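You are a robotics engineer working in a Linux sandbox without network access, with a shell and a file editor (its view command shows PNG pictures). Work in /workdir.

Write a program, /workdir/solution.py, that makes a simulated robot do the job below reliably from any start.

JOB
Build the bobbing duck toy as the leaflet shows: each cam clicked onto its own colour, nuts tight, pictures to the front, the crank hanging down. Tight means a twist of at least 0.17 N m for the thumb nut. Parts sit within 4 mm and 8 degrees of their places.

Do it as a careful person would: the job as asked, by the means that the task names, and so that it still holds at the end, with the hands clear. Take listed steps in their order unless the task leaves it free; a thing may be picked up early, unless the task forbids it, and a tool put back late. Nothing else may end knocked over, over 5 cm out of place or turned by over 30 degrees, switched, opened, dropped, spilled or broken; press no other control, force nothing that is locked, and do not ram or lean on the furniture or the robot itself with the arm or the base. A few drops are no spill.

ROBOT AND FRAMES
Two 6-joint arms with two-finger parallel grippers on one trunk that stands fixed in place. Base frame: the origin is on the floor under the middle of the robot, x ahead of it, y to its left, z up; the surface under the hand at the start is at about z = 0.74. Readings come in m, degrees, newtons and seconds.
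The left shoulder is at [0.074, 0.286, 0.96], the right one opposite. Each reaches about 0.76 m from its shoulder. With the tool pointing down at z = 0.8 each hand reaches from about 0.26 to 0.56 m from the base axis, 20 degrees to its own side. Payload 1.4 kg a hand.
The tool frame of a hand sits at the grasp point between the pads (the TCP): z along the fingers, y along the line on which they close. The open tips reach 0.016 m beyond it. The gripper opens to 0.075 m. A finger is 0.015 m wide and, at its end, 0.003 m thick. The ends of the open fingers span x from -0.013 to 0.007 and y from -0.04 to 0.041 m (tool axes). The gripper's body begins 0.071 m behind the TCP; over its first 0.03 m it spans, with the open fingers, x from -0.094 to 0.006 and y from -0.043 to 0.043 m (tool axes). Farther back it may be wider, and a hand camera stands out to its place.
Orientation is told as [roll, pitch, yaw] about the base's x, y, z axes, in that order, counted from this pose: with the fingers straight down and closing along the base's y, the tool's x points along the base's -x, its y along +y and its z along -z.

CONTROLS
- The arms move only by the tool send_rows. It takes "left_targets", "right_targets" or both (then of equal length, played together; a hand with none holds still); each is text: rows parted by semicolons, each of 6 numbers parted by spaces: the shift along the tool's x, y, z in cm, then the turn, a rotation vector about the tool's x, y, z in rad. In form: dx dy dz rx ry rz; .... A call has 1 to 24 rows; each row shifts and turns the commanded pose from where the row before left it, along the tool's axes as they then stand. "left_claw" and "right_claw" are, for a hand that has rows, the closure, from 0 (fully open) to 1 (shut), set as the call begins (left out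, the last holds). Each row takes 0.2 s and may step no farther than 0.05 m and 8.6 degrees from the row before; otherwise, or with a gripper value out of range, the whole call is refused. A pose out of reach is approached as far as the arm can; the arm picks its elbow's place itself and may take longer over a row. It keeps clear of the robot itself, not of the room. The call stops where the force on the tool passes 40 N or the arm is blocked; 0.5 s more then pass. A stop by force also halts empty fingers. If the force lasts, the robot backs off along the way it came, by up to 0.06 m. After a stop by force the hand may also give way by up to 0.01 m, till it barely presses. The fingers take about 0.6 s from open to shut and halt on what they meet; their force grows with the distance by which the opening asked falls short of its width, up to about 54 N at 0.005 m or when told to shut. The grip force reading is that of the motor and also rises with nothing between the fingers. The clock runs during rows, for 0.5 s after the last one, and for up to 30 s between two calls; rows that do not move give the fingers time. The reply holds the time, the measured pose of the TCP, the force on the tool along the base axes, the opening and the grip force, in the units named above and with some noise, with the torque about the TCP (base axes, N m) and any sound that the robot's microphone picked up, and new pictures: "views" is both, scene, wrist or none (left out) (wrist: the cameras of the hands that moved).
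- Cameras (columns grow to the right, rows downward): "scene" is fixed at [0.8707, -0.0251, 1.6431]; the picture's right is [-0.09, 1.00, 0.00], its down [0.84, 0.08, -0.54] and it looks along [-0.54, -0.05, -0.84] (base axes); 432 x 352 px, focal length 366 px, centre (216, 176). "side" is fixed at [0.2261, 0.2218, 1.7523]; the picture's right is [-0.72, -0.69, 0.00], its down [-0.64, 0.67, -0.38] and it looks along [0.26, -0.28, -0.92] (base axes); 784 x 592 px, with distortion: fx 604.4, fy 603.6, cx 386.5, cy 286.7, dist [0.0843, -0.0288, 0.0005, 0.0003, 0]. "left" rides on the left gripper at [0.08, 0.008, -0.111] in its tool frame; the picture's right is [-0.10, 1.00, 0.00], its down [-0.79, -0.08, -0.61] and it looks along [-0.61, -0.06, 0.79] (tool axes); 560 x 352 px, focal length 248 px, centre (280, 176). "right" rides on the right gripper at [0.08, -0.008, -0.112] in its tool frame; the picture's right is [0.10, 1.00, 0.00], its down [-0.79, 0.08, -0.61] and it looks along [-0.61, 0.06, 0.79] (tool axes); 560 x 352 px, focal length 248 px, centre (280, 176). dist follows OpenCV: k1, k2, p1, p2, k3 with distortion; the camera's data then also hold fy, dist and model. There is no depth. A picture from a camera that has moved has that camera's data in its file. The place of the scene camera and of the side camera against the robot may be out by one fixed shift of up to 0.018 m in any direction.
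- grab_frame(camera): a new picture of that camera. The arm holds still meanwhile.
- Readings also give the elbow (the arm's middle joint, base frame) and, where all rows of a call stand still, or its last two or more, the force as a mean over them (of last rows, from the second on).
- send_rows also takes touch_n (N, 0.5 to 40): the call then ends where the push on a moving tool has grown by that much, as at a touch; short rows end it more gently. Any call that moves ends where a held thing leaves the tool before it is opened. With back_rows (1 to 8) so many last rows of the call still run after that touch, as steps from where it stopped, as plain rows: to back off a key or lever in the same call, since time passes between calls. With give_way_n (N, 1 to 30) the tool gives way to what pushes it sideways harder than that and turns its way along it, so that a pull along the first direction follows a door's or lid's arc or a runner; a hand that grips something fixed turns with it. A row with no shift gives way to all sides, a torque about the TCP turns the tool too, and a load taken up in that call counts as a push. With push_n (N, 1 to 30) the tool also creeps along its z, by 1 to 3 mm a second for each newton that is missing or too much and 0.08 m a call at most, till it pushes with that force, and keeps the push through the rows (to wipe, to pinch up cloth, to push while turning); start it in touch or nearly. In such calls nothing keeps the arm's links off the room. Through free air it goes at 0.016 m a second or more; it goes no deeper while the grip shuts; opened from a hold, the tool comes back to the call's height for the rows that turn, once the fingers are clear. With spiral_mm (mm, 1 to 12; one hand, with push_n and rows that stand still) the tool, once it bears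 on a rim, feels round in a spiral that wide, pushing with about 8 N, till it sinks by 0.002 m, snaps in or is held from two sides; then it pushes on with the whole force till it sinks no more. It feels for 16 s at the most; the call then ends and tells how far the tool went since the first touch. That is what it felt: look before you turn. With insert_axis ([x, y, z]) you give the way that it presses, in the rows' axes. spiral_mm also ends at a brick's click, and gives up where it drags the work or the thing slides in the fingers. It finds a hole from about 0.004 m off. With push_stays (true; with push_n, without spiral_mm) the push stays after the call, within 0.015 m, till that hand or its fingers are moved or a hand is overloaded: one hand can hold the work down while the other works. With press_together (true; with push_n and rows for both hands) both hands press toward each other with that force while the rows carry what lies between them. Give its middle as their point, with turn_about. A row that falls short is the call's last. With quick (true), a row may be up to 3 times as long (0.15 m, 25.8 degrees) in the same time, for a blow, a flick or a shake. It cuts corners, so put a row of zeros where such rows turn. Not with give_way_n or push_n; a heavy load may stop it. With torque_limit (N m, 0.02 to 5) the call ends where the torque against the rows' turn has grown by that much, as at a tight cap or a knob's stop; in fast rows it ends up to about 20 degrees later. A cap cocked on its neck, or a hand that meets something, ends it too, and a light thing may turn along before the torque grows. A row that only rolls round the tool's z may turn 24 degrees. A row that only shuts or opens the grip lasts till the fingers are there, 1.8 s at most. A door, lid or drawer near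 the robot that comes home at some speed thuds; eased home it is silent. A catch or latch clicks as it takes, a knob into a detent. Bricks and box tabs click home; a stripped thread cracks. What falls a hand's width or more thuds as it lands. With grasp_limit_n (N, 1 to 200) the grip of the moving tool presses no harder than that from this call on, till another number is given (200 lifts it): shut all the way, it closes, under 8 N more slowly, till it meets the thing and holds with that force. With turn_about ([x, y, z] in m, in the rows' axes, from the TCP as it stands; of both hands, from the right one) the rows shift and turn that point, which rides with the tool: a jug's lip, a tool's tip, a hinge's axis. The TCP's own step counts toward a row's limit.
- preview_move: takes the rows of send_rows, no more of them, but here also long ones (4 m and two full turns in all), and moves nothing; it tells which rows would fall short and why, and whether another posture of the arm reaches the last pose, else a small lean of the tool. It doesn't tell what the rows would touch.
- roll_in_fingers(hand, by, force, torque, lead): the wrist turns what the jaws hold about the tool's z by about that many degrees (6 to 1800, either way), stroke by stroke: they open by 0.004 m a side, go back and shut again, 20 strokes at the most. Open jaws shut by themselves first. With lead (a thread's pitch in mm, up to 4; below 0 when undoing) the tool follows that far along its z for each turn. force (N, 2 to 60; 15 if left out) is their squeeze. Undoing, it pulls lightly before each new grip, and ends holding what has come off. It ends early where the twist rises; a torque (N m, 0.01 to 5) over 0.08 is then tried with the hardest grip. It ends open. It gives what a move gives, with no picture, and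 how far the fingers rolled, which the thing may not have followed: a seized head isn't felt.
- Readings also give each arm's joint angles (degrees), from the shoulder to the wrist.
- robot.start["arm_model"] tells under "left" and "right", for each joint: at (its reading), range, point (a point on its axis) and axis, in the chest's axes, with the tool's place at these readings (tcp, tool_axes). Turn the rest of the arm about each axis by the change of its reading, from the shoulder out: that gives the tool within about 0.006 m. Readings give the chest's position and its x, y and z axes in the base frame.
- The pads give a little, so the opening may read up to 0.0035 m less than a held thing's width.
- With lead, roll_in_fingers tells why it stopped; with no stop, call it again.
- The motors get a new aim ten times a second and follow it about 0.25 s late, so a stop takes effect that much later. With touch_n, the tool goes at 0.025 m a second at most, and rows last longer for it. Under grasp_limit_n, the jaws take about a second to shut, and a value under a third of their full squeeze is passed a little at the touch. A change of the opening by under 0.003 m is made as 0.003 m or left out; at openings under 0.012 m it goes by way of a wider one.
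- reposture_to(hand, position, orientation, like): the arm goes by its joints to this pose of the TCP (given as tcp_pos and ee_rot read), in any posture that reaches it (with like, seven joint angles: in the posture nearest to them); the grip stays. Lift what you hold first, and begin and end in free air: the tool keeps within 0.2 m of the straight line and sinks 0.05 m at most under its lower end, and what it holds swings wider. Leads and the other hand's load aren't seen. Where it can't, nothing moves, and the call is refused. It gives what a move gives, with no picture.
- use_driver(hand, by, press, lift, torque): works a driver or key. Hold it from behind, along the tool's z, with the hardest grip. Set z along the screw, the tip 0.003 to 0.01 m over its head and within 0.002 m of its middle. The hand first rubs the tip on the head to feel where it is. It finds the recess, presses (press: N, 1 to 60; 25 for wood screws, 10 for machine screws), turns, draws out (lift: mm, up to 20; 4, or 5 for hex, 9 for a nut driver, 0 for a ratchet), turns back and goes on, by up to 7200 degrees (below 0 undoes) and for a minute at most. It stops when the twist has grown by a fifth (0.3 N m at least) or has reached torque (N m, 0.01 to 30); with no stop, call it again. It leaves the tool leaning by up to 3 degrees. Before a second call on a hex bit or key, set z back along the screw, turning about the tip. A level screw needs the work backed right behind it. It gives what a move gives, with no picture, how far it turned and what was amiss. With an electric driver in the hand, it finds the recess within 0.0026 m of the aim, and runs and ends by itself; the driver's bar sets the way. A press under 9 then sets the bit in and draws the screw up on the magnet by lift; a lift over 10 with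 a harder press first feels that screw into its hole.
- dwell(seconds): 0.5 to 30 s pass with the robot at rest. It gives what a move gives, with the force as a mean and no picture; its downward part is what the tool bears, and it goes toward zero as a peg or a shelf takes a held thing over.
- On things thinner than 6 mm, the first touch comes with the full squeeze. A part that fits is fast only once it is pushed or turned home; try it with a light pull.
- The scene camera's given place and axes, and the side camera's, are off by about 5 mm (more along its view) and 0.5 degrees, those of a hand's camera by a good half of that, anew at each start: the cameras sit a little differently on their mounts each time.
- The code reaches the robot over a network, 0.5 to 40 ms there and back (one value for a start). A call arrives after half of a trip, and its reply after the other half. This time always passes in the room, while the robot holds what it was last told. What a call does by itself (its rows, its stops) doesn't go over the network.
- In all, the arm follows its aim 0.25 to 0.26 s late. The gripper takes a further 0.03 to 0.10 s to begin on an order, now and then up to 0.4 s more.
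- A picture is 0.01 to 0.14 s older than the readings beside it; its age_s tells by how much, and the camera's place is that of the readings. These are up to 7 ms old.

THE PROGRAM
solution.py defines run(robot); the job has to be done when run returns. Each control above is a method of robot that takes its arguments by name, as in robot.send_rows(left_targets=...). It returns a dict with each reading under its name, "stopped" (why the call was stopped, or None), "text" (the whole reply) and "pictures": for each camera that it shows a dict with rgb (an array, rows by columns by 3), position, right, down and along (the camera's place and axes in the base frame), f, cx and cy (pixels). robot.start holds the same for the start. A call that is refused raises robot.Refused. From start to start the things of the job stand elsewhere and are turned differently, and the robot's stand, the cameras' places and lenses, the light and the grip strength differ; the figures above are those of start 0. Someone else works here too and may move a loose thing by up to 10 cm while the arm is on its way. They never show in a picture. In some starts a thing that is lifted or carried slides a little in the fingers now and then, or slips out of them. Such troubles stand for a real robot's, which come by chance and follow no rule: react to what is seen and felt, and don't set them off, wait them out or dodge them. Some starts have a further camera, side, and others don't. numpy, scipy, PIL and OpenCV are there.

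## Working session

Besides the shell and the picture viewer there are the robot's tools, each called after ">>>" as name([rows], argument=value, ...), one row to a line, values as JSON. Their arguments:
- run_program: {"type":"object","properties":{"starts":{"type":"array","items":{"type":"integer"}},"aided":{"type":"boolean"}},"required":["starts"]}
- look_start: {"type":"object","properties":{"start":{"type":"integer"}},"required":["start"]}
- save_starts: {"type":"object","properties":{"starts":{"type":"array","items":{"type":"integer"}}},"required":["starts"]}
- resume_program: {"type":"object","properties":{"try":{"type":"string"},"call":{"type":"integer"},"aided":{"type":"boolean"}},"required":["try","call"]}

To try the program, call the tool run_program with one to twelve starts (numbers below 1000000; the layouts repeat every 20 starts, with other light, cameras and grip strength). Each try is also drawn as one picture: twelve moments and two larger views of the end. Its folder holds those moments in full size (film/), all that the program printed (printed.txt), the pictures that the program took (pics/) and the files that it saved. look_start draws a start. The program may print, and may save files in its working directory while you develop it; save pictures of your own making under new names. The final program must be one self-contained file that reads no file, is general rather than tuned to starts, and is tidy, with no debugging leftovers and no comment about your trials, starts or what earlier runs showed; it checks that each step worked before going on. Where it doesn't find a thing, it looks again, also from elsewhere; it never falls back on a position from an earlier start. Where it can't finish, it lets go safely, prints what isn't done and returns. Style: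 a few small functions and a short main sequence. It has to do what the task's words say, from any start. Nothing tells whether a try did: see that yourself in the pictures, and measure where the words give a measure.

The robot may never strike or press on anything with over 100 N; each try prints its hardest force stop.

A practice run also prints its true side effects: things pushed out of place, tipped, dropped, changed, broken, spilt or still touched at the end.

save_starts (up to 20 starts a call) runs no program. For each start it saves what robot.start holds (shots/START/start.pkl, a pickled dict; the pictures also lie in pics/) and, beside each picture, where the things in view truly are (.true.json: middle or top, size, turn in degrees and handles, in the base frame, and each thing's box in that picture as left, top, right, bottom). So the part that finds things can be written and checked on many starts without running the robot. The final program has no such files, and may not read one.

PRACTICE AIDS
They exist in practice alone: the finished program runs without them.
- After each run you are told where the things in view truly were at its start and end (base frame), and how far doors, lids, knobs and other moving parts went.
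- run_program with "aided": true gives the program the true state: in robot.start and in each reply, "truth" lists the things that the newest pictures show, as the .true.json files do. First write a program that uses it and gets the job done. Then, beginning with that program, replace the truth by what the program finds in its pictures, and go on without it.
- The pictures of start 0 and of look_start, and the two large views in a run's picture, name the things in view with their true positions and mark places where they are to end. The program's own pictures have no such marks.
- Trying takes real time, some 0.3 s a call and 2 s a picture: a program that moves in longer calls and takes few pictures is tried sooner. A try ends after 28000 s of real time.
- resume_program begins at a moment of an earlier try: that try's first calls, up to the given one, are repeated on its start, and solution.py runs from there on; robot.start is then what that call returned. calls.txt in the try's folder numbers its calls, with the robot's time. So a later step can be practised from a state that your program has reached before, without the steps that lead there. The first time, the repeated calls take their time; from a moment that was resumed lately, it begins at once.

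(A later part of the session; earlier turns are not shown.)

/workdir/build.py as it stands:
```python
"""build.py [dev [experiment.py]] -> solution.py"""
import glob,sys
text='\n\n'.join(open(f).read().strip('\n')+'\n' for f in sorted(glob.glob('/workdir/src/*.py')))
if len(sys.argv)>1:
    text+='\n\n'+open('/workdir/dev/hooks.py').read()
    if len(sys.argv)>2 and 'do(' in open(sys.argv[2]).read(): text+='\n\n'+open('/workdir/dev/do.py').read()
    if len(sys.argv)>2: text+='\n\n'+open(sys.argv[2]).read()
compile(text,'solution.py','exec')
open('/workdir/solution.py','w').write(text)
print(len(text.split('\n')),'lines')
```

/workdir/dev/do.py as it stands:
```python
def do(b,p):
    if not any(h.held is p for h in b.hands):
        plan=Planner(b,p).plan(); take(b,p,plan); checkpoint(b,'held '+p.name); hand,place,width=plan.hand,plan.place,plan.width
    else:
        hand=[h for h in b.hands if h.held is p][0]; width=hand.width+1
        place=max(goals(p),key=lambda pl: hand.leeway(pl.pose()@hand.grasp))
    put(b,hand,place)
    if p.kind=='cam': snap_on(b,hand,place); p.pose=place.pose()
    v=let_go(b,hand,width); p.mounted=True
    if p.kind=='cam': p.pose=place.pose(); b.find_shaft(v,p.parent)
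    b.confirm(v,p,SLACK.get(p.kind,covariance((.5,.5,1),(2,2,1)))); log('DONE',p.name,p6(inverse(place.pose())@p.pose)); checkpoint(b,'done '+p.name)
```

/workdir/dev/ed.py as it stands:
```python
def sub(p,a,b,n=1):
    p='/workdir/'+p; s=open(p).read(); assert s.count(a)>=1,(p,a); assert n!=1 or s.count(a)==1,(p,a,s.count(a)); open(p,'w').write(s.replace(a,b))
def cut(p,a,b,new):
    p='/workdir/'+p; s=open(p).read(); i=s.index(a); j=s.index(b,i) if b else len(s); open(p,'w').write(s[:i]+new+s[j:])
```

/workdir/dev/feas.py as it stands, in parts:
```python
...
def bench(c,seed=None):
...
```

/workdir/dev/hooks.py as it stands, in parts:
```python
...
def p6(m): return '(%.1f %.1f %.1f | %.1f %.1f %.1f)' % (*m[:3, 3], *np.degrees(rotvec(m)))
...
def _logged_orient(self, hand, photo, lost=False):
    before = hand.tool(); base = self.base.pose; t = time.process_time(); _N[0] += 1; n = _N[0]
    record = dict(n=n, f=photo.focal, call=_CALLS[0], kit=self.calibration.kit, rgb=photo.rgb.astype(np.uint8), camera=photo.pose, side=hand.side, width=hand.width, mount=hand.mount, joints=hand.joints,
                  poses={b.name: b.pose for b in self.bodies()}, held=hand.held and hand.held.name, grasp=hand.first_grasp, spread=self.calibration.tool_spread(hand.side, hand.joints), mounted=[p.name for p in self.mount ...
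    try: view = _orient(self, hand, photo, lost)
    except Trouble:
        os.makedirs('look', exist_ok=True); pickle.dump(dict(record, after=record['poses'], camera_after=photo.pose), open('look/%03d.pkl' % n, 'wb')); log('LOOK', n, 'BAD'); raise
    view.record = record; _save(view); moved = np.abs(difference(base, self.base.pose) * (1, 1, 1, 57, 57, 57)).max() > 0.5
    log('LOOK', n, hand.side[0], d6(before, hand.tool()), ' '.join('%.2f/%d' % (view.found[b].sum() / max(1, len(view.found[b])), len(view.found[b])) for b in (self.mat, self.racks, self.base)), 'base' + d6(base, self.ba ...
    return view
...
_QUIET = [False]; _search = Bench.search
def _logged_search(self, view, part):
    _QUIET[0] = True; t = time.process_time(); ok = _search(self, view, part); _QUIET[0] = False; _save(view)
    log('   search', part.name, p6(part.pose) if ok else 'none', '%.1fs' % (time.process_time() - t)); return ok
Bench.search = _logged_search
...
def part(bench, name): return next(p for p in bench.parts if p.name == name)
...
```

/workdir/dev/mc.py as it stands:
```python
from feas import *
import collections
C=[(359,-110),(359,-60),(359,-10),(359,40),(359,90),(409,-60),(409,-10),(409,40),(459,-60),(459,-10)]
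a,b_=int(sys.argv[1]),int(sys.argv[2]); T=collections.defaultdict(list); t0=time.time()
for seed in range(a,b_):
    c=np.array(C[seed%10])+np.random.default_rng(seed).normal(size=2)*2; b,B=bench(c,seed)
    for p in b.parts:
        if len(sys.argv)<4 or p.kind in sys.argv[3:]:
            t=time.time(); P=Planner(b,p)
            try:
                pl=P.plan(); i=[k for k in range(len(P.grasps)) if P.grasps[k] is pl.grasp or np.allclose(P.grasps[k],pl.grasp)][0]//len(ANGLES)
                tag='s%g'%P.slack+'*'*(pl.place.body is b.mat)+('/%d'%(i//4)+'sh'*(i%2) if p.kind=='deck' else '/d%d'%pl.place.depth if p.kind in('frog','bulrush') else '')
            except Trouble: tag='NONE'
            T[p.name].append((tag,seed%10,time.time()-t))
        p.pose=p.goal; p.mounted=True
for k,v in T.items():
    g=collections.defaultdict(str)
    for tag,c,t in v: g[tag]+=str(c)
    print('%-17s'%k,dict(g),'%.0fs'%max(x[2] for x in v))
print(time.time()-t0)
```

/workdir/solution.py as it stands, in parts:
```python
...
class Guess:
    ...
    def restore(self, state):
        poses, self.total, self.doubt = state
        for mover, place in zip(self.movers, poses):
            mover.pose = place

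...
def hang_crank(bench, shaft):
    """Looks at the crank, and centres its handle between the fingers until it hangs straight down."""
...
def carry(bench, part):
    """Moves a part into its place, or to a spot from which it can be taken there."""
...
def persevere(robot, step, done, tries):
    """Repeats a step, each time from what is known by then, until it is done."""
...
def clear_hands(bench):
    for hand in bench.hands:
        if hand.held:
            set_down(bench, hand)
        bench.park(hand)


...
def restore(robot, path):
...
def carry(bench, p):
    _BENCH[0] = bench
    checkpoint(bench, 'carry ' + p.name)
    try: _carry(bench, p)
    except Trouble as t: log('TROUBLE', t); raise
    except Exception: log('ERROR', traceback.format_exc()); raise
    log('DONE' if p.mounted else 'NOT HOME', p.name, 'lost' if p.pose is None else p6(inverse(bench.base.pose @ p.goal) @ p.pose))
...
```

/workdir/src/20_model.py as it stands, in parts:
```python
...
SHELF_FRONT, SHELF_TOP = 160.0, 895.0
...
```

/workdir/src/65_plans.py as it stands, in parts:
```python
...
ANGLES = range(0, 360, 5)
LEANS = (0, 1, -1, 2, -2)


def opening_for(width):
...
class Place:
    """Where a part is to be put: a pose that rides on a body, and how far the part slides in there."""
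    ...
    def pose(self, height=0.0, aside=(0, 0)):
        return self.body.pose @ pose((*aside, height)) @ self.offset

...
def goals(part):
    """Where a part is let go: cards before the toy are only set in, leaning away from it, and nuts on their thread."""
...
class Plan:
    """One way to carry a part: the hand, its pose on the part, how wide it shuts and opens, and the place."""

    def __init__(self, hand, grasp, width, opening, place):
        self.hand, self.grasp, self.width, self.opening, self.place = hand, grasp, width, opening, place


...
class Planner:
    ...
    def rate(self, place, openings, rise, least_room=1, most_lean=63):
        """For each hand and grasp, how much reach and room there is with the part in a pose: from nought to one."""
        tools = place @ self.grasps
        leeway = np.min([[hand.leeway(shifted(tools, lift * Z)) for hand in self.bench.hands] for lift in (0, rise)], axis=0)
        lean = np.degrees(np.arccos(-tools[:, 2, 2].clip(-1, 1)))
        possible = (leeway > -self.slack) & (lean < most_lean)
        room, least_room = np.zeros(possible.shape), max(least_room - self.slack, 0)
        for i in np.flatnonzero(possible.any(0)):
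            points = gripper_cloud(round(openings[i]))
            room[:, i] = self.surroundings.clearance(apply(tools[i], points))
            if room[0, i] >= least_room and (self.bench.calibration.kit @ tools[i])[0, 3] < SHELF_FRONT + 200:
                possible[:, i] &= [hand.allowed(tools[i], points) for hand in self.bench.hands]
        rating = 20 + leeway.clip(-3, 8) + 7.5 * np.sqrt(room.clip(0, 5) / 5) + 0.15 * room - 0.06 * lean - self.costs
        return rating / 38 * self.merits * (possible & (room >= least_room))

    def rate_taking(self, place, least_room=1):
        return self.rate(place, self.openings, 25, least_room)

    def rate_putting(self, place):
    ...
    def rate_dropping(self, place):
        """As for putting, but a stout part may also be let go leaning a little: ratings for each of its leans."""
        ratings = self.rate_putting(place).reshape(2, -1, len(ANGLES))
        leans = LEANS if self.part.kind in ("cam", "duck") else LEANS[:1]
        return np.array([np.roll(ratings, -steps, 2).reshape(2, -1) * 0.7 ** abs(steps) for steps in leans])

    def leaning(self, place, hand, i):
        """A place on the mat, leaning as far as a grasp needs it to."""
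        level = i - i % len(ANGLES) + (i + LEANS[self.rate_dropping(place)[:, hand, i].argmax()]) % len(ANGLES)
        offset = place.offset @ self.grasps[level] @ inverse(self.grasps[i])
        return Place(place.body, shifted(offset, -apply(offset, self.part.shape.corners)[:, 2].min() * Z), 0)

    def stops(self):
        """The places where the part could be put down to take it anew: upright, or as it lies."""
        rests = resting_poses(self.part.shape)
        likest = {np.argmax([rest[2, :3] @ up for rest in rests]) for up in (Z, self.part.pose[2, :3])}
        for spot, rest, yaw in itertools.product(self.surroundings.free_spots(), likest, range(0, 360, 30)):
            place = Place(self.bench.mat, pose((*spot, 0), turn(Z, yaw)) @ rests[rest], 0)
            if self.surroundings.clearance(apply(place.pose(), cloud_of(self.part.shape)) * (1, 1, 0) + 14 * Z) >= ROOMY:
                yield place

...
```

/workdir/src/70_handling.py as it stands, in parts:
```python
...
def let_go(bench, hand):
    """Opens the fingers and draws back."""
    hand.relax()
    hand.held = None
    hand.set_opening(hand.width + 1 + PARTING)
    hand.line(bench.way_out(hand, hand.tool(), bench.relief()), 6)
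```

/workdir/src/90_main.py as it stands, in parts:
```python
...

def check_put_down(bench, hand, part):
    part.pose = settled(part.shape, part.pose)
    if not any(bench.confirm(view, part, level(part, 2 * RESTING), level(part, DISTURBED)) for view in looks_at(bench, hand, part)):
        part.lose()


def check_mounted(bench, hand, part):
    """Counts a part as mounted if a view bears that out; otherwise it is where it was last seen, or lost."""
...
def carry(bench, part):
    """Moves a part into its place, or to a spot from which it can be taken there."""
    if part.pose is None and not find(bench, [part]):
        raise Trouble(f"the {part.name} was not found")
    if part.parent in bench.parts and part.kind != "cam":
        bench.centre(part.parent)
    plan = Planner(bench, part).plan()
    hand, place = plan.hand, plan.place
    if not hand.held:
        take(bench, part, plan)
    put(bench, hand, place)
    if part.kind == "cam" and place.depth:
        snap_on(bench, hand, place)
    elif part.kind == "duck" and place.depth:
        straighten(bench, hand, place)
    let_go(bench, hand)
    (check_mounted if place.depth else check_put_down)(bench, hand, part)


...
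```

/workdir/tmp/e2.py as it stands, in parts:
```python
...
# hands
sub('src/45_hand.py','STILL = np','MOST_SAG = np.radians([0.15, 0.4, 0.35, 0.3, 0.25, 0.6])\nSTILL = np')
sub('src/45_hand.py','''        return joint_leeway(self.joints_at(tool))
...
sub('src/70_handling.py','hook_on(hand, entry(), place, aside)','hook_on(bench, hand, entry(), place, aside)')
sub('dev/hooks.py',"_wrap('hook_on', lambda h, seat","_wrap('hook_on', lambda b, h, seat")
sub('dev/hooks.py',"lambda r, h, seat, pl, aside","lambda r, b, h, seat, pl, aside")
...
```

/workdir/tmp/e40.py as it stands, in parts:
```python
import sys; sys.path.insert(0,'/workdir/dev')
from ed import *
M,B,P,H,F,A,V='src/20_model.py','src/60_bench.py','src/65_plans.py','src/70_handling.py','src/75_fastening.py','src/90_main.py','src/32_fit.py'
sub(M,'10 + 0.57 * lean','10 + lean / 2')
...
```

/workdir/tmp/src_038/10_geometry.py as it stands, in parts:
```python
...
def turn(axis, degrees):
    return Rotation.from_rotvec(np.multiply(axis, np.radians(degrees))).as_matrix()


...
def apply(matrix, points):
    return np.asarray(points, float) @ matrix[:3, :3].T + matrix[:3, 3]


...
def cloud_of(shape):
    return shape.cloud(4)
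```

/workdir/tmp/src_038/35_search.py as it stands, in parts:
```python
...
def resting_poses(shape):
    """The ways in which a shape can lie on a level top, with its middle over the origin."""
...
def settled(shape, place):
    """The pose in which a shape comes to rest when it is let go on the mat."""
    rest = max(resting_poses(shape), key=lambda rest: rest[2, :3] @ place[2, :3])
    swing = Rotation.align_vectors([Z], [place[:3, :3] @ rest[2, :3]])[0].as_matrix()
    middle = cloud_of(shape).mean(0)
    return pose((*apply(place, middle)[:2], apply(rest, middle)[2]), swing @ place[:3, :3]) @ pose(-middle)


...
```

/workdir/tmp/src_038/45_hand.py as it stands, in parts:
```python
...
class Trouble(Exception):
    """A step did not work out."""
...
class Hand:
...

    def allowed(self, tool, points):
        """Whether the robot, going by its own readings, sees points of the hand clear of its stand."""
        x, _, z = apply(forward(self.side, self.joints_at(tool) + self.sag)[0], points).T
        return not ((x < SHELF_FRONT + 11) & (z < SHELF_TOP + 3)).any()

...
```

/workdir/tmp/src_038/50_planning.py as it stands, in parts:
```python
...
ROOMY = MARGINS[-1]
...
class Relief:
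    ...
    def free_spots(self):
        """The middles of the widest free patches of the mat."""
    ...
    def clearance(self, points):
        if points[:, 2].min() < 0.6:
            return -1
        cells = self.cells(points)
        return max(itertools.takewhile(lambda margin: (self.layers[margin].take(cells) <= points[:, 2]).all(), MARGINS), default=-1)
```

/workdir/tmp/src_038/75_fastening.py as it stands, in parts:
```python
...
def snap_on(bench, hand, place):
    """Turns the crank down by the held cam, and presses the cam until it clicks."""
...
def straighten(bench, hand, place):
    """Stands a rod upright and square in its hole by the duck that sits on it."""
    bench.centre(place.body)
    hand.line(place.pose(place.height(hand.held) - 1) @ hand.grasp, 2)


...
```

```bash
cd /workdir; grep -l "(-60, 768, 90, 0)" runs/*/log.txt | head -2; for f in $(grep -l "(-60, 768, 90, 0)" runs/*/log.txt | head -1); do cat $f | cut -c1-150; done; cd dev; python3 mc.py 0 40 deck
```

```text
runs/024_start4/log.txt
[4 4] 75 (-60, 768, 90, 0) (np.float64(222.0), "the arm would meet the robot's body", '0.006')
[5 4] 75 (-110, 768, 90, 0) (np.float64(222.0), "the arm would meet the robot's body", '0.006')
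[6 4] 75 (-60, 800, 90, 0) (np.float64(222.0), "the arm would meet the robot's body", '0.006')
[7 4] 75 (-60, 840, 90, 0) (np.float64(206.0), "the arm would meet the robot's body", '0.006')
[8 4] 75 (-60, 768, 90, 20) (np.float64(222.0), "the arm would meet the robot's body", '0.006')
[9 4] 75 (-60, 768, 90, -20) (np.float64(222.0), "the arm would meet the robot's body", '0.006')
[10 4] 75 (-60, 768, 0, 0) None
[11 4] 75 (-300, 768, 90, 0) (np.float64(222.0), "the arm would meet the robot's body", '0.006')
[12 4] 75 (-300, 768, -90, 0) (np.float64(222.0), "the arm would meet the robot's body", '0.005')
[13 4] 75 (-300, 768, 0, 0) None
[15 5] 64 (-60, 768, 90, 0) (np.float64(218.0), "the arm would meet the robot's body", '0.004')
[16 5] 64 (-110, 768, 90, 0) (np.float64(218.0), "the arm would meet the robot's body", '0.004')
[17 5] 64 (-60, 800, 90, 0) (np.float64(218.0), "the arm would meet the robot's body", '0.004')
[18 5] 64 (-60, 840, 90, 0) (np.float64(202.0), "the arm would meet the robot's body", '0.004')
[19 5] 64 (-60, 768, 90, 20) (np.float64(218.0), "the arm would meet the robot's body", '0.004')
[20 5] 64 (-60, 768, 90, -20) (np.float64(218.0), "the arm would meet the robot's body", '0.005')
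[21 5] 64 (-60, 768, 0, 0) None
[22 5] 64 (-300, 768, 90, 0) (np.float64(218.0), "the arm would meet the robot's body", '0.004')
[23 5] 64 (-300, 768, -90, 0) (np.float64(218.0), "the arm would meet the robot's body", '0.004')
[24 5] 64 (-300, 768, 0, 0) None
[26 7] 10 (-60, 768, 90, 0) (np.float64(202.0), "the arm would meet the robot's body", '0.005')
[27 7] 10 (-110, 768, 90, 0) (np.float64(202.0), "the arm would meet the robot's body", '0.005')
[28 7] 10 (-60, 800, 90, 0) (np.float64(190.0), "the arm would meet the robot's body", '0.005')
[29 7] 10 (-60, 840, 90, 0) (np.float64(174.0), "the arm would meet the robot's body", '0.005')
[30 7] 10 (-60, 768, 90, 20) (np.float64(202.0), "the arm would meet the robot's body", '0.005')
[31 7] 10 (-60, 768, 90, -20) (np.float64(198.0), "the arm would meet the robot's body", '0.003')
[32 7] 10 (-60, 768, 0, 0) None
[33 7] 10 (-300, 768, 90, 0) (np.float64(202.0), "the arm would meet the robot's body", '0.005')
[34 7] 10 (-300, 768, -90, 0) (np.float64(202.0), "the arm would meet the robot's body", '0.005')
[35 7] 10 (-300, 768, 0, 0) None
[35 7] END real 13 cpu 1
pond deck         {'s0/2': '0033', 's0/1': '1234101', 's0/0': '5678923567891567892456789', 'NONE': '40', 's0/3': '24'} 3s
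18.83551025390625
```

```bash
cd /workdir; cat > tmp/e41.py <<'EOF'
import sys; sys.path.insert(0,'/workdir/dev')
from ed import *
sub('src/45_hand.py','''    def allowed(self, tool, points):''','''    def allowed(self, tool, points, slack=0):''')
sub('src/45_hand.py','(x < SHELF_FRONT + 11)','(x < SHELF_FRONT + 11 - 3 * slack)')
sub('src/65_plans.py','[hand.allowed(tools[i], points) for','[hand.allowed(tools[i], points, self.slack) for')
sub('src/65_plans.py','''    """One way to carry a part: the hand, its pose on the part, how wide it shuts and opens, and the place."""

    def __init__(self, hand, grasp, width, opening, place):
        self.hand, self.grasp, self.width, self.opening, self.place = hand, grasp, width, opening, place
''','''    """One move of a part: the hand, its pose on the part, how wide it shuts and opens, the place, and if that is the goal."""

    def __init__(self, hand, grasp, width, opening, place, last):
        self.hand, self.grasp, self.width, self.opening, self.place, self.last = hand, grasp, width, opening, place, last
''')
cut('src/65_plans.py','    def stops(self):',None,'''    def mat_stops(self):
        """The places on the mat where the part could be put down: upright, or as it lies."""
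        rests = resting_poses(self.part.shape)
        likest = {np.argmax([rest[2, :3] @ up for rest in rests]) for up in (Z, self.part.pose[2, :3])}
        for spot, rest, yaw in itertools.product(self.surroundings.free_spots(), likest, range(0, 360, 30)):
            place = Place(self.bench.mat, pose((*spot, 0), turn(Z, yaw)) @ rests[rest], 0)
            if self.surroundings.clearance(apply(place.pose(), cloud_of(self.part.shape)) * (1, 1, 0) + 14 * Z) >= ROOMY:
                yield place

    def stops(self):
        """Where the part could be taken anew: a cheek in the other one's slot; what came in a rack on the mat only if need be."""
        twins = [twin for twin in self.bench.parts if twin.kind == self.part.kind == "cheek" and twin is not self.part]
        places = [place for twin in twins if not twin.mounted for place in goals(twin)]
        places += self.mat_stops() if self.part.rack is None or self.slack == SLACKS[-1] else []
        return [(place, self.rate_taking(place.pose(), 3), self.rate_dropping(place).max(0)) for place in places]

    def first_move(self):
        """The first move of the shortest way to the goal, if there is one."""
        if self.holder:
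            start = np.zeros((2, len(self.grasps)))
            start[self.bench.hands.index(self.holder), 0] = 1
        else:
            start = self.rate_taking(self.part.pose)
        ends, stops = [(place, self.rate_putting(place)) for place in goals(self.part)], None
        for count in range(4):
            if count:
                stops = stops or self.stops()
                onward = np.max([rating for _, rating in ends], axis=0)
                ends = [(place, putting * (taking * onward).max()) for place, taking, putting in stops] or ends
            ratings = np.array([start * rating for _, rating in ends])
            if ratings.max() > 0:
                end, hand, i = np.unravel_index(ratings.argmax(), ratings.shape)
                place = ends[end][0] if ends[end][0].depth else self.leaning(ends[end][0], hand, i)
                return Plan(self.bench.hands[hand], self.grasps[i], self.widths[i], self.openings[i], place, count == 0)
        return None

    def plan(self):
        """Makes do with ever less room and reach until there is a way."""
        for self.slack in SLACKS:
            if plan := self.first_move():
                return plan
        raise Trouble(f"no way was found to carry the {self.part.name}")
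''')
sub('src/65_plans.py','LEANS = (0, 1, -1, 2, -2)\n','LEANS = (0, 1, -1, 2, -2)\nSLACKS = (0, 1, 2.5)\n')
sub('src/90_main.py','''def check_put_down(bench, hand, part):
    part.pose = settled(part.shape, part.pose)
''','''def check_put_down(bench, hand, part, place):
    part.pose = place.pose() if place.depth else settled(part.shape, part.pose)
''')
sub('src/90_main.py','''    if part.kind == "cam" and place.depth:
        snap_on(bench, hand, place)
    elif part.kind == "duck" and place.depth:
        straighten(bench, hand, place)
    let_go(bench, hand)
    (check_mounted if place.depth else check_put_down)(bench, hand, part)
''','''    if plan.last and part.kind == "cam":
        snap_on(bench, hand, place)
    if plan.last and part.kind == "duck":
        straighten(bench, hand, place)
    let_go(bench, hand)
    if plan.last:
        check_mounted(bench, hand, part)
    else:
        check_put_down(bench, hand, part, place)
''')
sub('dev/hooks.py','''def _logged_search(self, view, part):
    _QUIET[0] = True; t = time.process_time(); ok = _search(self, view, part);''','''def _logged_search(self, view, part, least=0):
    _QUIET[0] = True; t = time.process_time(); ok = _search(self, view, part, least);''')
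sub('dev/hooks.py',"p6(part.pose) if ok else 'none',","p6(part.pose) if ok else 'none', 'least %.2f' % least,")
sub('dev/mc.py',"'*'*(pl.place.body is b.mat)","'*'*(not pl.last)")
EOF
python3 tmp/e41.py; cd dev; python3 mc.py 0 60 deck cheek; cat ../src/75_fastening.py
```

```text
right cheek       {'s0': '0123456789012345679012345678901234567901234567890123456789', 's0*': '88'} 0s
left cheek        {'s0': '012345678901234567890123456789012345678901234567890123456789'} 0s
pond deck         {'s0/2': '0033', 's0/1': '1234101434', 's0/0': '567892356789156789245678902567890156789', 's1/3sh': '4', 's0/3': '2412', 's1/3': '0', 's2.5/3': '3'} 1s
60.483965158462524
# ----------------------------------------------------------------- fastening

SNUG, TIGHT = 0.2, 0.34
FREE_RUN = 360 * (THREAD - 1)


def snap_on(bench, hand, place):
    """Turns the crank down by the held cam, and presses the cam until it clicks."""
    cam = hand.held
    bench.turn_shaft(place.body, 0)
    hand.line(place.pose(min(place.height(cam), 0)) @ hand.grasp, 3)
    for force in (14, 19, 24, 29, 34):
        if "snap" not in hand.heard:
            press(hand, place, force)
    if "snap" not in hand.heard:
        hand.line(place.pose(place.depth + 6) @ hand.grasp, 3)
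        if place.height(cam) > 3:
            raise Trouble(f"the {cam.name} did not click")
    hand.grasp = inverse(place.pose()) @ hand.tool()


def straighten(bench, hand, place):
    """Stands a rod upright and square in its hole by the duck that sits on it."""
    bench.centre(place.body)
    hand.line(place.pose(place.height(hand.held) - 1) @ hand.grasp, 2)


def on_thread(bench, nut):
    return bench.base.pose @ nut.goal @ pose(max(THREAD - nut.turned / 360, 0) * Z)


def on_nut(bench, nut, heading):
    """The hand's pose on a nut: it leans so that the wrist stays over the stud."""
    return on_thread(bench, nut) @ pose(11 * Z, turn(Z, heading) @ turn(Y, -15) @ POINTING_DOWN) @ pose(-PAD)


def sweep(bench, hand, nut):
    """A long clockwise run of headings through which a hand can turn a nut, from one pair of flats to another."""
    for leeway in (5, 3, 1):
        runs = itertools.groupby(range(270, -270, -5), lambda heading: hand.leeway(on_nut(bench, nut, heading)) > leeway)
        longest = max((list(headings) for reached, headings in runs if reached), key=len, default=[0])
        if len(longest) > 24:
            break
    return longest[:(len(longest) - 1) // 6 * 6 + 1]


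def stroke(bench, hand, nut, headings):
    """Turns the gripped nut, in ever shorter steps as it comes down; true once it is tight."""
    stiff = 0
    while headings:
        count = 1 if stiff else 3 if nut.turned > FREE_RUN else 14
        steps, headings = headings[:count], headings[count:]
        nut.turned += 5 * len(steps)
        hand.follow([hand.joints_at(on_nut(bench, nut, heading)) for heading in steps], 7 if count > 3 else 14)
        stiff = (stiff + 1) * (hand.twist > SNUG)
        if hand.twist > TIGHT + 0.06 * (stiff < 2) or stiff > 6:
            return True
    return False


def tighten(bench, nut):
    """Runs a nut down its stud, stroke by stroke, until it is tight. Bearing down keeps the base from turning."""
    hand = max(bench.hands, key=lambda hand: len(sweep(bench, hand, nut)) * (2 + SIDE[hand.side] * np.sign(nut.goal[1, 3])))
    first, *headings = sweep(bench, hand, nut)
    if not headings:
        raise Trouble(f"the {nut.name} is out of reach")
    hand.set_opening(opening_for(NUT_WIDTH))
    approach(bench, hand, lambda: on_nut(bench, nut, first), lambda view: None, 5)
    for _ in range(round(1.5 * 360 * THREAD / 5 / len(headings))):
        close_in(hand, on_nut(bench, nut, first))
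        hand.set_opening(0)
        gripped = abs(hand.width - NUT_WIDTH) < 4
        nut.tight = gripped and stroke(bench, hand, nut, headings)
        nut.pose = on_thread(bench, nut)
        hand.relax()
        hand.set_opening(opening_for(NUT_WIDTH))
        if nut.tight or not gripped:
            break
        hand.follow([hand.joints_at(on_nut(bench, nut, heading)) for heading in [first, *headings][-4::-3]], quick=True)
        bench.look(hand)
    hand.line(bench.way_out(hand, hand.tool(), bench.relief()), 6)
    if not nut.tight:
        raise Trouble(f"the {nut.name} is not tight")


def hang_crank(bench, shaft):
    """Looks at the crank, and centres its handle between the fingers until it hangs straight down."""
    for _ in range(4):
        planner = Planner(bench, shaft, [((0, -135, -22), X, 30)])
        hanging = bench.base.pose @ shaft.goal
        ratings = planner.rate_taking(hanging)
        side, i = np.unravel_index(ratings.argmax(), ratings.shape)
        if ratings.max() == 0:
            break
        hand, grasp = bench.hands[side], planner.grasps[i]
        hand.set_opening(opening_for(planner.widths[i]))
        bench.come_near(hand, hanging @ grasp)
        bench.find_shaft(bench.look(hand), shaft)
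        if abs(bench.shaft_angle(shaft)) < 3.5:
            return
        hand.line(pose(shaft.pose[:3, 3], bench.base.pose[:3, :3]) @ grasp, 4)
        hand.settle(pose(shaft.pose[:3, 3], bench.base.pose[:3, :3]) @ grasp, within=0.6)
        for opening in (30, 21, 13):
            hand.set_opening(opening)
        bench.turn_shaft(shaft, 0)
        let_go(bench, hand)
    raise Trouble("the crank does not hang straight down")
```

```bash
cd /workdir; ls exp; cat exp/e17.py; for s in 21 27 38 39; do grep CHECKPOINT runs/038_start$s/log.txt | grep bulrush | head -1; done; cat dev/sm.py; cat dev/lg.sh
```

```text
e1.py
e10.py
e11.py
e12.py
e13.py
e14.py
e15.py
e16.py
e17.py
e2.py
e3.py
e4.py
e5.py
e6.py
e7.py
e8.py
e9.py
def experiment(robot):
    b=Bench(robot); get_bearings(b)
    cams=[p for p in b.parts if p.kind=='cam' and p.pose is not None and p.pose[2,2]<.9]
    log('lying',[(p.name,p6(p.pose)) for p in cams])
    shaft=part(b,'crank shaft')
    for p in cams:
        for k in range(6):
            checkpoint(b,'carry '+p.name)
            try:
                if p.pose is None and not find(b,[p]): raise Trouble('not found')
                real=shaft.pose; shaft.pose=shaft.goal
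                try: plan=Planner(b,p).plan()
                finally: shaft.pose=real
                if plan.place.depth: log('DONE',p.name,p6(p.pose)); break
                hand,place=plan.hand,plan.place
                if not hand.held: take(b,p,plan)
                put(b,hand,place); log('lean at put',p6(hand.tool()),p6(p.pose)); let_go(b,hand); inspect(b,hand,p,place)
                log('NOT HOME',p.name,'lost' if p.pose is None else p6(p.pose))
            except Trouble as t: log('TROUBLE',t)
    clear_hands(b)
[793 1301] CHECKPOINT carry right bulrush call 793
[830 1328] CHECKPOINT carry right bulrush call 830
[828 1434] CHECKPOINT carry right bulrush call 828
[810 1418] CHECKPOINT carry right bulrush call 810
"""sm.py RUN [starts]: compact summary"""
import sys,glob,re
for d in sorted(glob.glob('/workdir/runs/%03d_start*'%int(sys.argv[1])),key=lambda d:int(d.split('start')[1])):
    if len(sys.argv)>2 and d.split('start')[1] not in sys.argv[2:]: continue
    out=[];pecks=0;last=None;n=0
    for l in open(d+'/log.txt'):
        m=re.match(r'\[(\d+) (\d+)\] (.*)',l)
        if not m: continue
        c,t,x=m.groups()
        if x.startswith('hook_on [') or x.startswith('slide_in [') and 'cam' not in cur.split()[-1:]: pecks+=1
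        if x.startswith('CHECKPOINT'): cur=x.split(' call')[0]
        s=None
        if x.startswith('DONE'): s=''.join(w[:4] if i else w[0] for i,w in enumerate(x[5:].split(' (')[0].replace("cam's ",'').split()))+'%d'%pecks; pecks=0
        elif x.startswith('NOT HOME'): s='\n  [%s] %s p%d'%(c,x,pecks); pecks=0
        elif x.startswith(('TROUBLE','ERROR')): s='\n  [%s] %s p%d'%(c,x.replace('TROUBLE ','!'),pecks); pecks=0
        elif x.startswith('END'): s='\n  t=%s %s'%(t,x)
        elif x.startswith('SOUND') and 'snap' not in x: s='<%s>'%x[15:-2]
        elif x.startswith('STOPPED'): s='<stop@%s>'%c
        if s and s.split('] ')[-1]==last and s.startswith('\n'): out.append('+')
        elif s: out.append(s); last=s.split('] ')[-1]
    print('==',d.split('/')[-1],*out)
#!/bin/bash
# lg.sh RUN START FROM TO [exclude-regex]
awk -F'[][ ]' -v a=$3 -v b=$4 '$2>=a && $2<=b' /workdir/runs/$(printf %03d $1)_start$2/log.txt | grep -v "${5:-CHECKPOINT\|PRINT}" | sed 's/-0\.0\b/0/g; s/\b0\.0\b/0/g; s/  */ /g' | cut -c1-${W:-150}
```

```bash
cd /workdir; cat > exp/e18.py <<'EOF'
CK={'27':830,'21':793,'38':828,'39':810}
def experiment(robot):
    s=os.getcwd().split('start')[-1]
    bench=restore(robot,'/workdir/runs/038_start%s/ck/%d.pkl'%(s,CK[s])); going=True; shaft=part(bench,'crank shaft')
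    for p in bench.parts:
        if p.mounted: continue
        going = going and persevere(robot, lambda: carry(bench, p), lambda: p.mounted, 4)
    persevere(robot, lambda: hang_crank(bench, shaft), lambda: True, 2)
    persevere(robot, lambda: clear_hands(bench), lambda: True, 3)
EOF
python3 build.py dev exp/e18.py; python3 -c "import runpy; runpy.run_path('solution.py')"
```

```text
2245 lines
```

>>> resume_program(try="038_start27", call=830)

```text
start 27: the program ran to its end; ended at 1339 s after 4 calls; force stops 0; side effects: none; picture: runs/039_start27/film.png
truly, at the start (base frame, m): side cheek middle [0.484, 0.21, 0.792], turned -90.0 degrees; side cheek middle [0.484, 0.11, 0.792], turned -90.0 degrees; crankshaft middle [0.479, -0.111, 0.778], turned -90.0 degrees; pond deck middle [0.224, -0.11, 0.757], turned -90.0 degrees; push rod middle [0.484, -0.32, 0.789], turned -90.0 degrees; rod duck middle [0.309, -0.3, 0.765], turned -67.0 degrees; push rod middle [0.484, -0.38, 0.789], turned -90.0 degrees; rod duck middle [0.332, -0.368, 0.765], turned -90.0 degrees; push rod middle [0.484, -0.44, 0.789], turned -90.0 degrees; rod duck middle [0.324, -0.453, 0.765], turned -90.0 degrees; teal wave crest middle [0.349, 0.18, 0.767], turned -90.0 degrees; blue wave crest middle [0.414, 0.18, 0.772], turned -90.0 degrees; bulrush middle [0.279, 0.225, 0.793], turned -90.0 degrees; bulrush middle [0.279, 0.095, 0.793], turned -90.0 degrees; card frog middle [0.279, 0.16, 0.774], turned -90.0 degrees; red cam middle [0.409, -0.445, 0.765], turned -90.0 degrees
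truly, at the end (base frame, m): side cheek middle [0.359, -0.009, 0.795], turned -179.0 degrees; side cheek middle [0.362, -0.209, 0.795], turned 1.0 degrees; crankshaft middle [0.361, -0.125, 0.792], turned -89.0 degrees; pond deck middle [0.361, -0.108, 0.845], turned -89.0 degrees; push rod middle [0.361, -0.063, 0.866], turned -89.0 degrees; rod duck middle [0.363, -0.062, 0.908], turned -89.0 degrees; push rod middle [0.362, -0.108, 0.858], turned -89.0 degrees; rod duck middle [0.363, -0.105, 0.9], turned -89.0 degrees; push rod middle [0.361, -0.153, 0.855], turned -89.0 degrees; rod duck middle [0.36, -0.153, 0.897], turned -89.0 degrees; teal wave crest middle [0.342, -0.108, 0.856], turned -89.0 degrees; blue wave crest middle [0.38, -0.108, 0.861], turned -89.0 degrees; bulrush middle [0.279, 0.225, 0.793], turned -90.0 degrees; bulrush middle [0.279, 0.095, 0.793], turned -90.0 degrees; card frog middle [0.279, 0.16, 0.774], turned -90.0 degrees; red cam middle [0.36, -0.064, 0.811], turned 90.0 degrees
> 1 else '')
                                                                                ~~~~~~~~~~^^^
KeyError: <<run_path>.Body object at 0x7fe6bbffc510>
```

```bash
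cd /workdir; python3 - <<'EOF'
import sys; sys.path.insert(0,'dev')
from ed import *
sub('dev/hooks.py',"for b in (self.mat, self.racks, self.base)), 'base'","for b in (self.mat, self.racks, self.base) if b in view.found), 'base'")
EOF
cat src/32_fit.py; python3 build.py dev exp/e18.py
```

```text
def covariance(shifts, degrees):
    return np.diag(np.square(np.r_[np.broadcast_to(shifts, 3), np.radians(np.broadcast_to(degrees, 3))]))


def lever(pivot):
    """Turns a nudge of a pivot into one about the origin of the frame that the pivot stands in."""
    matrix = np.kron(np.eye(2), pivot[:3, :3])
    matrix[:3, 3:] = np.cross(pivot[:3, 3], pivot[:3, :3].T).T
    return matrix


def about(pivot, spread):
    return lever(pivot) @ spread @ lever(pivot).T


def level(body, spread):
    """A spread that is given in the kit's axes, in those of a body."""
    return about(pose(rotation=body.pose[:3, :3].T), spread)


class Guess:
    """The uncertain pose of a body, with the things that move along with it."""

    def __init__(self, body, spread, riders=()):
        self.body, self.spread, self.movers = body, spread, [body, *riders]
        self.total, self.doubt = np.zeros(6), spread

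    def state(self):
        return [mover.pose for mover in self.movers], self.total, self.doubt

    def restore(self, state):
        poses, self.total, self.doubt = state
        for mover, place in zip(self.movers, poses):
            mover.pose = place

    def nudge(self, step):
        change = nudged(self.body.pose, step) @ inverse(self.body.pose)
        for mover in self.movers:
            mover.pose = change @ mover.pose
        self.total = self.total + step

    def surprise(self):
        """How far the body has been moved, in standard deviations."""
        return np.sqrt(self.total @ inverse(self.spread) @ self.total)

    def sense(self, body, photo):
        """One if a nudge moves the body before the camera, minus one if it moves the camera."""
        return (body in self.movers) - (photo in self.movers)

    def slopes(self, edges):
        return self.sense(edges.body, edges.photo) * edges.slopes(self.body.pose)


def rough_step(sets, guess, share, random, tries=1200):
    """The nudge that brings most edges onto a likely place, searched over a share of the spread."""
    root = np.linalg.cholesky(guess.spread) * share
    slopes = np.concatenate([guess.slopes(edges) for edges in sets]) @ root
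    response = np.concatenate([edges.response for edges in sets])
    thinned = np.s_[::max(1, len(slopes) // 300)]
    slopes, merit = slopes[thinned], (response / (response + 20)).astype(np.float32)[thinned]
    rows, middle = np.arange(len(slopes)), merit.shape[1] // 2
    trials = np.r_[np.zeros((1, 6)), random.normal(size=(2 * tries, 6))]
    scale = inverse(np.linalg.cholesky(slopes.T @ slopes / len(slopes) + np.eye(6) * 4.0))
    for blur in (4.0, 3.0, 2.0, 1.2, 0.8):
        width = 2 * round(blur) + 1
        soft = cv2.blur(cv2.dilate(merit, np.ones((1, width))), (width, 1))
        soft = np.pad(soft - soft.mean(1, keepdims=True), ((0, 0), (1, 1)))
        columns = np.round(trials @ slopes.T / Edges.STEP).astype(int) + middle + 1
        score = soft[rows, columns.clip(0, soft.shape[1] - 1)].mean(1) - 0.003 * (trials ** 2).sum(1)
        best = trials[np.argsort(-score)[:tries // 15]]
        trials = np.r_[best, np.repeat(best, 14, axis=0) + 0.5 * blur * random.normal(size=(14 * len(best), 6)) @ scale]
    return root @ best[0]


def fine_step(sets, guesses, widths):
    """Nudges all the guesses together onto the edges, and notes how sure each of them is then."""
    slopes = np.concatenate([np.hstack([guess.slopes(edges) for guess in guesses]) for edges in sets])
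    offsets, belief = (np.concatenate(column) for column in zip(*(edges.peaks() for edges in sets)))
    prior = block_diag(*(inverse(guess.spread) for guess in guesses))
    expected = -np.concatenate([guess.total for guess in guesses])
    step = np.zeros(len(prior))
    for width in np.repeat(widths, 3):
        share = belief * np.exp(-0.5 * ((offsets - (slopes @ step)[:, None]) / width) ** 2)
        share *= belief / (share.sum(1, keepdims=True) + 0.15) / (2 * width) ** 2
        doubt = inverse((slopes.T * share.sum(1)) @ slopes + prior)
        step = doubt @ (slopes.T @ (share * offsets).sum(1) + prior @ expected)
    for guess, first in zip(guesses, range(0, len(step), 6)):
        guess.nudge(step[first:first + 6])
        guess.doubt = doubt[first:first + 6, first:first + 6]


class View:
    """A photo, and a model of the room that is brought into line with it by the edges of its bodies."""

    def __init__(self, photo, bodies):
        self.photo, self.bodies, self.found = photo, bodies, {}
        self.random = np.random.default_rng(0)
        self.redraw()

    def redraw(self):
        self.drawing = Drawing(self.photo, self.bodies)

    def edges(self, bodies, reach):
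        return [Edges(self.drawing, body, reach, 2.5 if isinstance(body, Part) else 4.0) for body in bodies]

    def shows(self, bodies, least):
        """Whether at least so many points of the bodies' edges should be in sight."""
        return sum(len(edges.points) for edges in self.edges(bodies, 1)) >= least

    def apart(self, body, place):
        """By how many pixels a body's points would move if it had another pose."""
        points = cloud_of(body.shape)
        return np.linalg.norm(self.photo.project(apply(body.pose, points)) - self.photo.project(apply(place, points)), axis=1).mean()

    def share(self, *bodies):
        """The share of the bodies' edges that the photo bore out at their last fit; a bad one among them tells."""
        hits, counts = np.array([(self.found[body].sum(), len(self.found[body])) for body in bodies]).T
        weights = 150 / np.maximum(counts, 150)
        return min(hits @ weights / (counts @ weights + 5), ((hits + 20) / (counts + 20)).min() + 0.15)

    def roughly(self, guess, watched):
        bodies = [body for body in watched if guess.sense(body, self.photo)]
        slopes = np.concatenate([guess.slopes(edges) for edges in self.edges(bodies, 1)])
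        if len(slopes) < 12:
            return
        scatter = np.sqrt(np.percentile(((slopes @ guess.spread) * slopes).sum(1), 80))
        for share in (1.0, 0.4, 0.15):
            if scatter * share > 1.2:
                sets = self.edges(bodies, int(np.clip(3 * scatter * share, 7, 40)))
                if sum(len(edges.points) for edges in sets) >= 12:
                    guess.nudge(rough_step(sets, guess, share, self.random))
                    self.redraw()

    def attempt(self, guesses, watched):
        self.redraw()
        for guess in guesses:
            self.roughly(guess, watched)
        for reach, widths in ((5, (1.8, 1.1)), (3, (1.0, 0.6))):
            fine_step(self.edges(watched, reach), guesses, widths)
            self.redraw()
        self.found = self.found | {edges.body: edges.found() for edges in self.edges(watched, 3)}
        return self.share(*watched)

    def fit(self, guesses, watched, least, tries=1):
        """Keeps the best of some attempts if it bears out enough of the edges; else nothing is changed."""
        before, best = [guess.state() for guess in guesses], None
        for _ in range(tries):
            share = self.attempt(guesses, watched)
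            if best is None or share > best[0]:
                best = share, self.found, [guess.state() for guess in guesses]
            if best[0] > least + 0.12:
                break
            for guess, state in zip(guesses, best[2]):
                guess.restore(state)
                guess.nudge(self.random.multivariate_normal(np.zeros(6), 0.5 * guess.spread))
        share, self.found, after = best
        for guess, state in zip(guesses, after if share > least else before):
            guess.restore(state)
        self.redraw()
        return share > least
2245 lines
```

>>> resume_program(try="038_start27", call=830)

```text
start 27: the program ran to its end; ended at 1593 s after 111 calls; force stops 0; side effects: none; picture: runs/040_start27/film.png
truly, at the start (base frame, m): side cheek middle [0.484, 0.21, 0.792], turned -90.0 degrees; side cheek middle [0.484, 0.11, 0.792], turned -90.0 degrees; crankshaft middle [0.479, -0.111, 0.778], turned -90.0 degrees; pond deck middle [0.224, -0.11, 0.757], turned -90.0 degrees; push rod middle [0.484, -0.32, 0.789], turned -90.0 degrees; rod duck middle [0.309, -0.3, 0.765], turned -67.0 degrees; push rod middle [0.484, -0.38, 0.789], turned -90.0 degrees; rod duck middle [0.332, -0.368, 0.765], turned -90.0 degrees; push rod middle [0.484, -0.44, 0.789], turned -90.0 degrees; rod duck middle [0.324, -0.453, 0.765], turned -90.0 degrees; teal wave crest middle [0.349, 0.18, 0.767], turned -90.0 degrees; blue wave crest middle [0.414, 0.18, 0.772], turned -90.0 degrees; bulrush middle [0.279, 0.225, 0.793], turned -90.0 degrees; bulrush middle [0.279, 0.095, 0.793], turned -90.0 degrees; card frog middle [0.279, 0.16, 0.774], turned -90.0 degrees; red cam middle [0.409, -0.445, 0.765], turned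 -90.0 degrees
truly, at the end (base frame, m): side cheek middle [0.359, -0.009, 0.795], turned -179.0 degrees; side cheek middle [0.362, -0.209, 0.795], turned 1.0 degrees; crankshaft middle [0.361, -0.125, 0.792], turned -89.0 degrees; pond deck middle [0.361, -0.108, 0.845], turned -89.0 degrees; push rod middle [0.361, -0.063, 0.866], turned -89.0 degrees; rod duck middle [0.363, -0.062, 0.908], turned -89.0 degrees; push rod middle [0.362, -0.108, 0.858], turned -89.0 degrees; rod duck middle [0.363, -0.105, 0.9], turned -89.0 degrees; push rod middle [0.361, -0.153, 0.855], turned -89.0 degrees; rod duck middle [0.36, -0.153, 0.897], turned -89.0 degrees; teal wave crest middle [0.342, -0.108, 0.856], turned -89.0 degrees; blue wave crest middle [0.38, -0.108, 0.861], turned -89.0 degrees; bulrush middle [0.279, 0.225, 0.793], turned -90.0 degrees; bulrush middle [0.314, -0.182, 0.796], turned -89.0 degrees; card frog middle [0.279, 0.16, 0.774], turned -90.0 degrees; red cam middle [0.36, -0.064, 0.811], turned 90.0 degrees
```

```bash
cd /workdir; W=170 dev/lg.sh 40 27 0 9999 | head -120
```

```text
[830 0] take right bulrush right w4 lean 5 leeway 10
[834 1339] LOOK 127 r (-1.8 0.9 -0.7 | -0.1 0 0.1) 0.96/595 0.97/512 
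[834 1339] fit right bulrush ok 0.89/51 (-0.1 0.1 0 | 0 0 0) s0
[836 1342] LOOK 128 r (-0.4 0.5 0.4 | 0 0 0.1) 0.97/627 0.98/500 
[836 1342] fit right bulrush ok 0.88/68 (0.1 0.1 0 | 0 0 -0.4) s0
[841 1347] take -> width 3.2/2.8 grasp off (-0.2 0 0 | 0 0 0)
[841 1347] put right bulrush -> base (-48.7 -72.0 24.0 | 0 -3.0 0)
[843 1353] LOOK 129 r (0.2 -0.6 0.5 | 0 -0.2 -0.1) 0.97/598 0.96/100 0.99/195 base(0 -0.7 0 | 0 0 0.1) 
[843 1353] fit right bulrush ok 0.89/50 (0.2 0.7 0.2 | 0.2 -0.1 0.3) s1
[845 1355] LOOK 130 r (-0.4 0.3 0 | 0.1 0 0.1) 0.98/599 0.94/86 1.00/197 
[845 1355] fit right bulrush ok 0.87/50 (0.2 0.6 0.2 | 0.1 -0.1 0.3) s1
[846 1356] slide_in [0. 0.] from (0 -0.4 9.1 | -0.3 0.1 -0.1)
[848 1359] press 2 ((0, 0, 0),) (0.2 -0.6 0.5 | -0.2 0.2 -0.1) -> (0.3 -0.6 -0.1 | -0.2 0.2 -0.1) [0.5, 1.0, 1.6]
[848 1359] slide_in -> True (0.3 -0.6 -0.1 | -0.2 0.2 -0.1)
[853 1368] LOOK 131 r (0.3 -0.4 -0.2 | 0.1 0.2 0) 0.98/583 0.97/238 0.99/327 
[853 1368] fit right bulrush ok 0.88/114 (0 0 0 | -0.1 0.3 0) s0
[853 1368] fit right bulrush ok 0.88/114 (-0.1 0 0.2 | -0.1 0.3 0) s0
[855 1373] LOOK 132 r (0.1 0 0.1 | -0.2 -0.1 -0.1) 0.98/611 0.93/212 0.99/257 
[855 1373] fit right bulrush ok 0.88/115 (0 -0.1 0 | -0.1 0.3 0.1) s0
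[855 1373] fit right bulrush ok 0.89/117 (-0.1 -0.3 0.1 | -0.4 0.4 0.1) s0
[857 1380] LOOK 133 r (0 -0.3 0 | 0.2 0.2 0.1) 0.99/471 1.00/32 0.98/214 
[857 1380] fit right bulrush ok 0.86/110 (0.1 0.3 0 | -0.1 0.2 -0.2) s0
[857 1380] fit right bulrush ok 0.84/110 (-0.2 0.6 0.2 | 0.3 0.2 -0.6) s0
[857 1380] NOT HOME right bulrush lost
[859 1385] LOOK 134 r (-0.4 0.2 -0.2 | -0.2 0 0) 0.99/636 0.99/146 0.96/349 
[859 1385] search right bulrush none least 0.00 0.1s
[861 1390] LOOK 135 r (0 -0.2 0 | -0.1 -0.1 -0.1) 0.99/621 0.97/75 0.92/222 
[861 1390] search right bulrush none least 0.00 1.6s
[863 1397] LOOK 136 r (0.2 -0.2 -0.1 | 0.1 0 0.1) 0.99/605 0.97/33 0.87/135 
[863 1397] search right bulrush none least 0.00 0.4s
[865 1403] LOOK 137 r (0.8 0.4 -0.5 | 0 0 -0.1) 0.97/903 0.98/45 0.94/205 
[865 1403] search right bulrush none least 0.00 1.1s
[867 1407] LOOK 138 r (-0.2 0.3 0.7 | 0 0 0.1) 0.98/751 0.97/102 0.93/180 
[867 1407] search right bulrush none least 0.00 0.1s
[869 1411] LOOK 139 r (0.5 -0.3 -0.2 | -0.1 0 0) 0.97/1038 0.99/76 0.93/285 
[869 1411] search right bulrush none least 0.00 1.0s
[871 1416] LOOK 140 r (0.1 0.8 -0.4 | 0.1 0 0) 0.98/807 0.96/53 0.88/139 
[871 1416] search right bulrush none least 0.00 0.5s
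[873 1420] LOOK 141 r (-0.1 0.4 0.3 | 0 0 0) 0.98/709 0.96/99 1.00/90 
[873 1420] search right bulrush none least 0.00 0.1s
[875 1424] LOOK 142 r (0 -0.5 0.6 | -0.1 -0.1 0.1) 0.99/632 1.00/180 0.97/141 
[875 1424] search right bulrush none least 0.00 0.1s
[877 1428] LOOK 143 r (0.6 -0.6 0.3 | 0.1 0.1 -0.1) 0.98/836 0.99/417 0.93/317 
[877 1428] search right bulrush none least 0.00 0.9s
[879 1432] LOOK 144 r (-0.4 0.1 0.2 | 0 0.1 0) 0.96/360 0.99/292 0.00/0 
[879 1432] search right bulrush none least 0.00 0.2s
[881 1437] LOOK 145 r (0 -0.7 -0.8 | 0 0 -0.2) 0.98/575 0.99/187 
[881 1437] search right bulrush none least 0.00 0.1s
[884 1445] LOOK 146 l (1.1 -0.7 2.2 | -0.2 0.1 -0.2) 0.98/644 0.99/341 1.00/220 base(-0.2 0.7 0 | 0 0 -0.1) 
[884 1445] search right bulrush none least 0.00 1.0s
[886 1449] LOOK 147 l (0.2 0 -0.9 | 0.1 0.1 0) 0.97/508 0.99/450 0.99/195 
[886 1449] search right bulrush none least 0.00 0.1s
[888 1453] LOOK 148 l (-0.5 -0.2 0.3 | 0 0.1 -0.1) 0.98/755 1.00/420 0.94/282 
[888 1453] search right bulrush none least 0.00 2.1s
[890 1459] LOOK 149 l (0.6 0 0.2 | 0 -0.1 0) 0.97/551 0.99/351 1.00/141 
[890 1459] search right bulrush none least 0.00 0.1s
[892 1462] LOOK 150 l (0.3 0.3 -0.6 | 0 0 0.1) 0.98/451 0.99/451 1.00/105 
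[892 1462] search right bulrush none least 0.00 0.1s
[894 1467] LOOK 151 l (-1.1 0.2 -0.5 | 0.1 0.2 -0.1) 0.97/468 0.98/413 1.00/86 
[894 1467] search right bulrush none least 0.00 0.3s
[897 1478] LOOK 152 r (0.1 0 0.5 | 0 0 0.3) 0.98/798 0.99/477 0.94/315 
[897 1478] search right bulrush none least 0.00 1.2s
[899 1483] LOOK 153 r (-0.4 0.3 0.1 | 0 0.1 -0.1) 0.97/360 0.99/298 0.00/0 
[899 1483] search right bulrush none least 0.00 0.2s
[902 1493] LOOK 154 l (0.1 0.2 -0.4 | 0 0 0) 0.98/460 0.99/351 
[902 1493] search right bulrush none least 0.00 0.1s
[902 1493] TROUBLE the right bulrush was not found
[905 1502] LOOK 155 r (0 0.2 -0.1 | -0.1 -0.1 0.1) 0.99/639 0.99/150 0.96/348 
[905 1502] search right bulrush none least 0.00 0.1s
[907 1506] LOOK 156 r (-0.3 0.2 0.1 | -0.1 -0.1 0) 0.99/631 0.97/78 0.90/255 
[907 1506] search right bulrush none least 0.00 0.8s
[909 1513] LOOK 157 r (0.2 -0.7 -0.1 | 0.1 0 0) 0.99/609 0.97/34 0.87/123 
[909 1513] search right bulrush none least 0.00 0.3s
[911 1519] LOOK 158 r (0.7 0.7 -0.1 | 0 0 0.1) 0.98/903 0.96/45 0.94/203 
[911 1519] search right bulrush none least 0.00 0.6s
[913 1523] LOOK 159 r (-0.2 0.4 0 | 0 0.1 0) 0.97/760 0.99/101 0.95/180 
[913 1523] search right bulrush none least 0.00 0.3s
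[915 1526] LOOK 160 r (0.4 -0.4 -0.2 | 0 0 -0.1) 0.98/1022 1.00/71 0.95/293 
[915 1526] search right bulrush none least 0.00 1.1s
[917 1532] LOOK 161 r (0.2 0.4 -0.5 | 0 0 -0.1) 0.97/819 0.96/51 0.91/141 
[917 1532] search right bulrush none least 0.00 0.4s
[919 1535] LOOK 162 r (-0.4 0.4 0.3 | 0 0 0.1) 0.99/708 0.96/98 1.00/89 
[919 1535] search right bulrush none least 0.00 0.1s
[921 1540] LOOK 163 r (0.1 -0.6 0.5 | -0.1 -0.1 0.1) 0.98/638 0.98/183 0.98/135 
[921 1540] search right bulrush none least 0.00 0.1s
[923 1543] LOOK 164 r (0.1 -0.6 0.2 | 0 0.1 0) 0.99/838 0.99/417 0.94/317 
[923 1543] search right bulrush none least 0.00 0.8s
[925 1548] LOOK 165 r (0.5 -0.6 0.1 | 0 0 -0.2) 0.96/361 0.99/278 0.00/0 
[925 1548] search right bulrush none least 0.00 0.2s
[927 1553] LOOK 166 r (0.3 0.7 -0.5 | 0.1 0 -0.1) 0.99/580 0.99/184 1.00/39 
[927 1553] search right bulrush none least 0.00 0.1s
[930 1560] LOOK 167 l (0.7 -0.1 1.2 | -0.1 -0.1 0) 0.98/636 0.98/337 1.00/220 base(-0.1 0.6 0 | 0 0 -0.1) 
[930 1560] search right bulrush none least 0.00 1.1s
[932 1565] LOOK 168 l (0 -0.1 -0.3 | 0 0 0) 0.96/513 0.99/451 0.99/196 
[932 1565] search right bulrush none least 0.00 0.1s
[934 1568] LOOK 169 l (-0.5 -0.1 0.3 | 0 0 -0.1) 0.98/759 1.00/412 0.93/277 
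[934 1568] search right bulrush (-14.6 -117.3 3.0 | 47.5 80.6 -47.5) least 0.00 1.3s
[934 1568] TROUBLE no way was found to carry the right bulrush
[934 1568] TROUBLE no way was found to carry the right bulrush
[934 1568] hang_crank 
[939 1585] LOOK 170 r (0.3 -0.7 0.6 | -0.1 -0.2 0.2) 0.97/850 0.89/106 0.78/46 
[939 1585] fit crank shaft ok 0.69/11 (0 0.7 0 | 0 -2.8 0) s1
[939 1585] turn -1.6
[939 1585] fit crank shaft ok 0.69/11 (0 0.1 0 | 0 0.1 0) s0
[939 1585] hang_crank -> angle -1.5 base (1.6 0.8 0.2 | 0 -0.1 0.7)
[941 1594] END real 203 cpu 41
```

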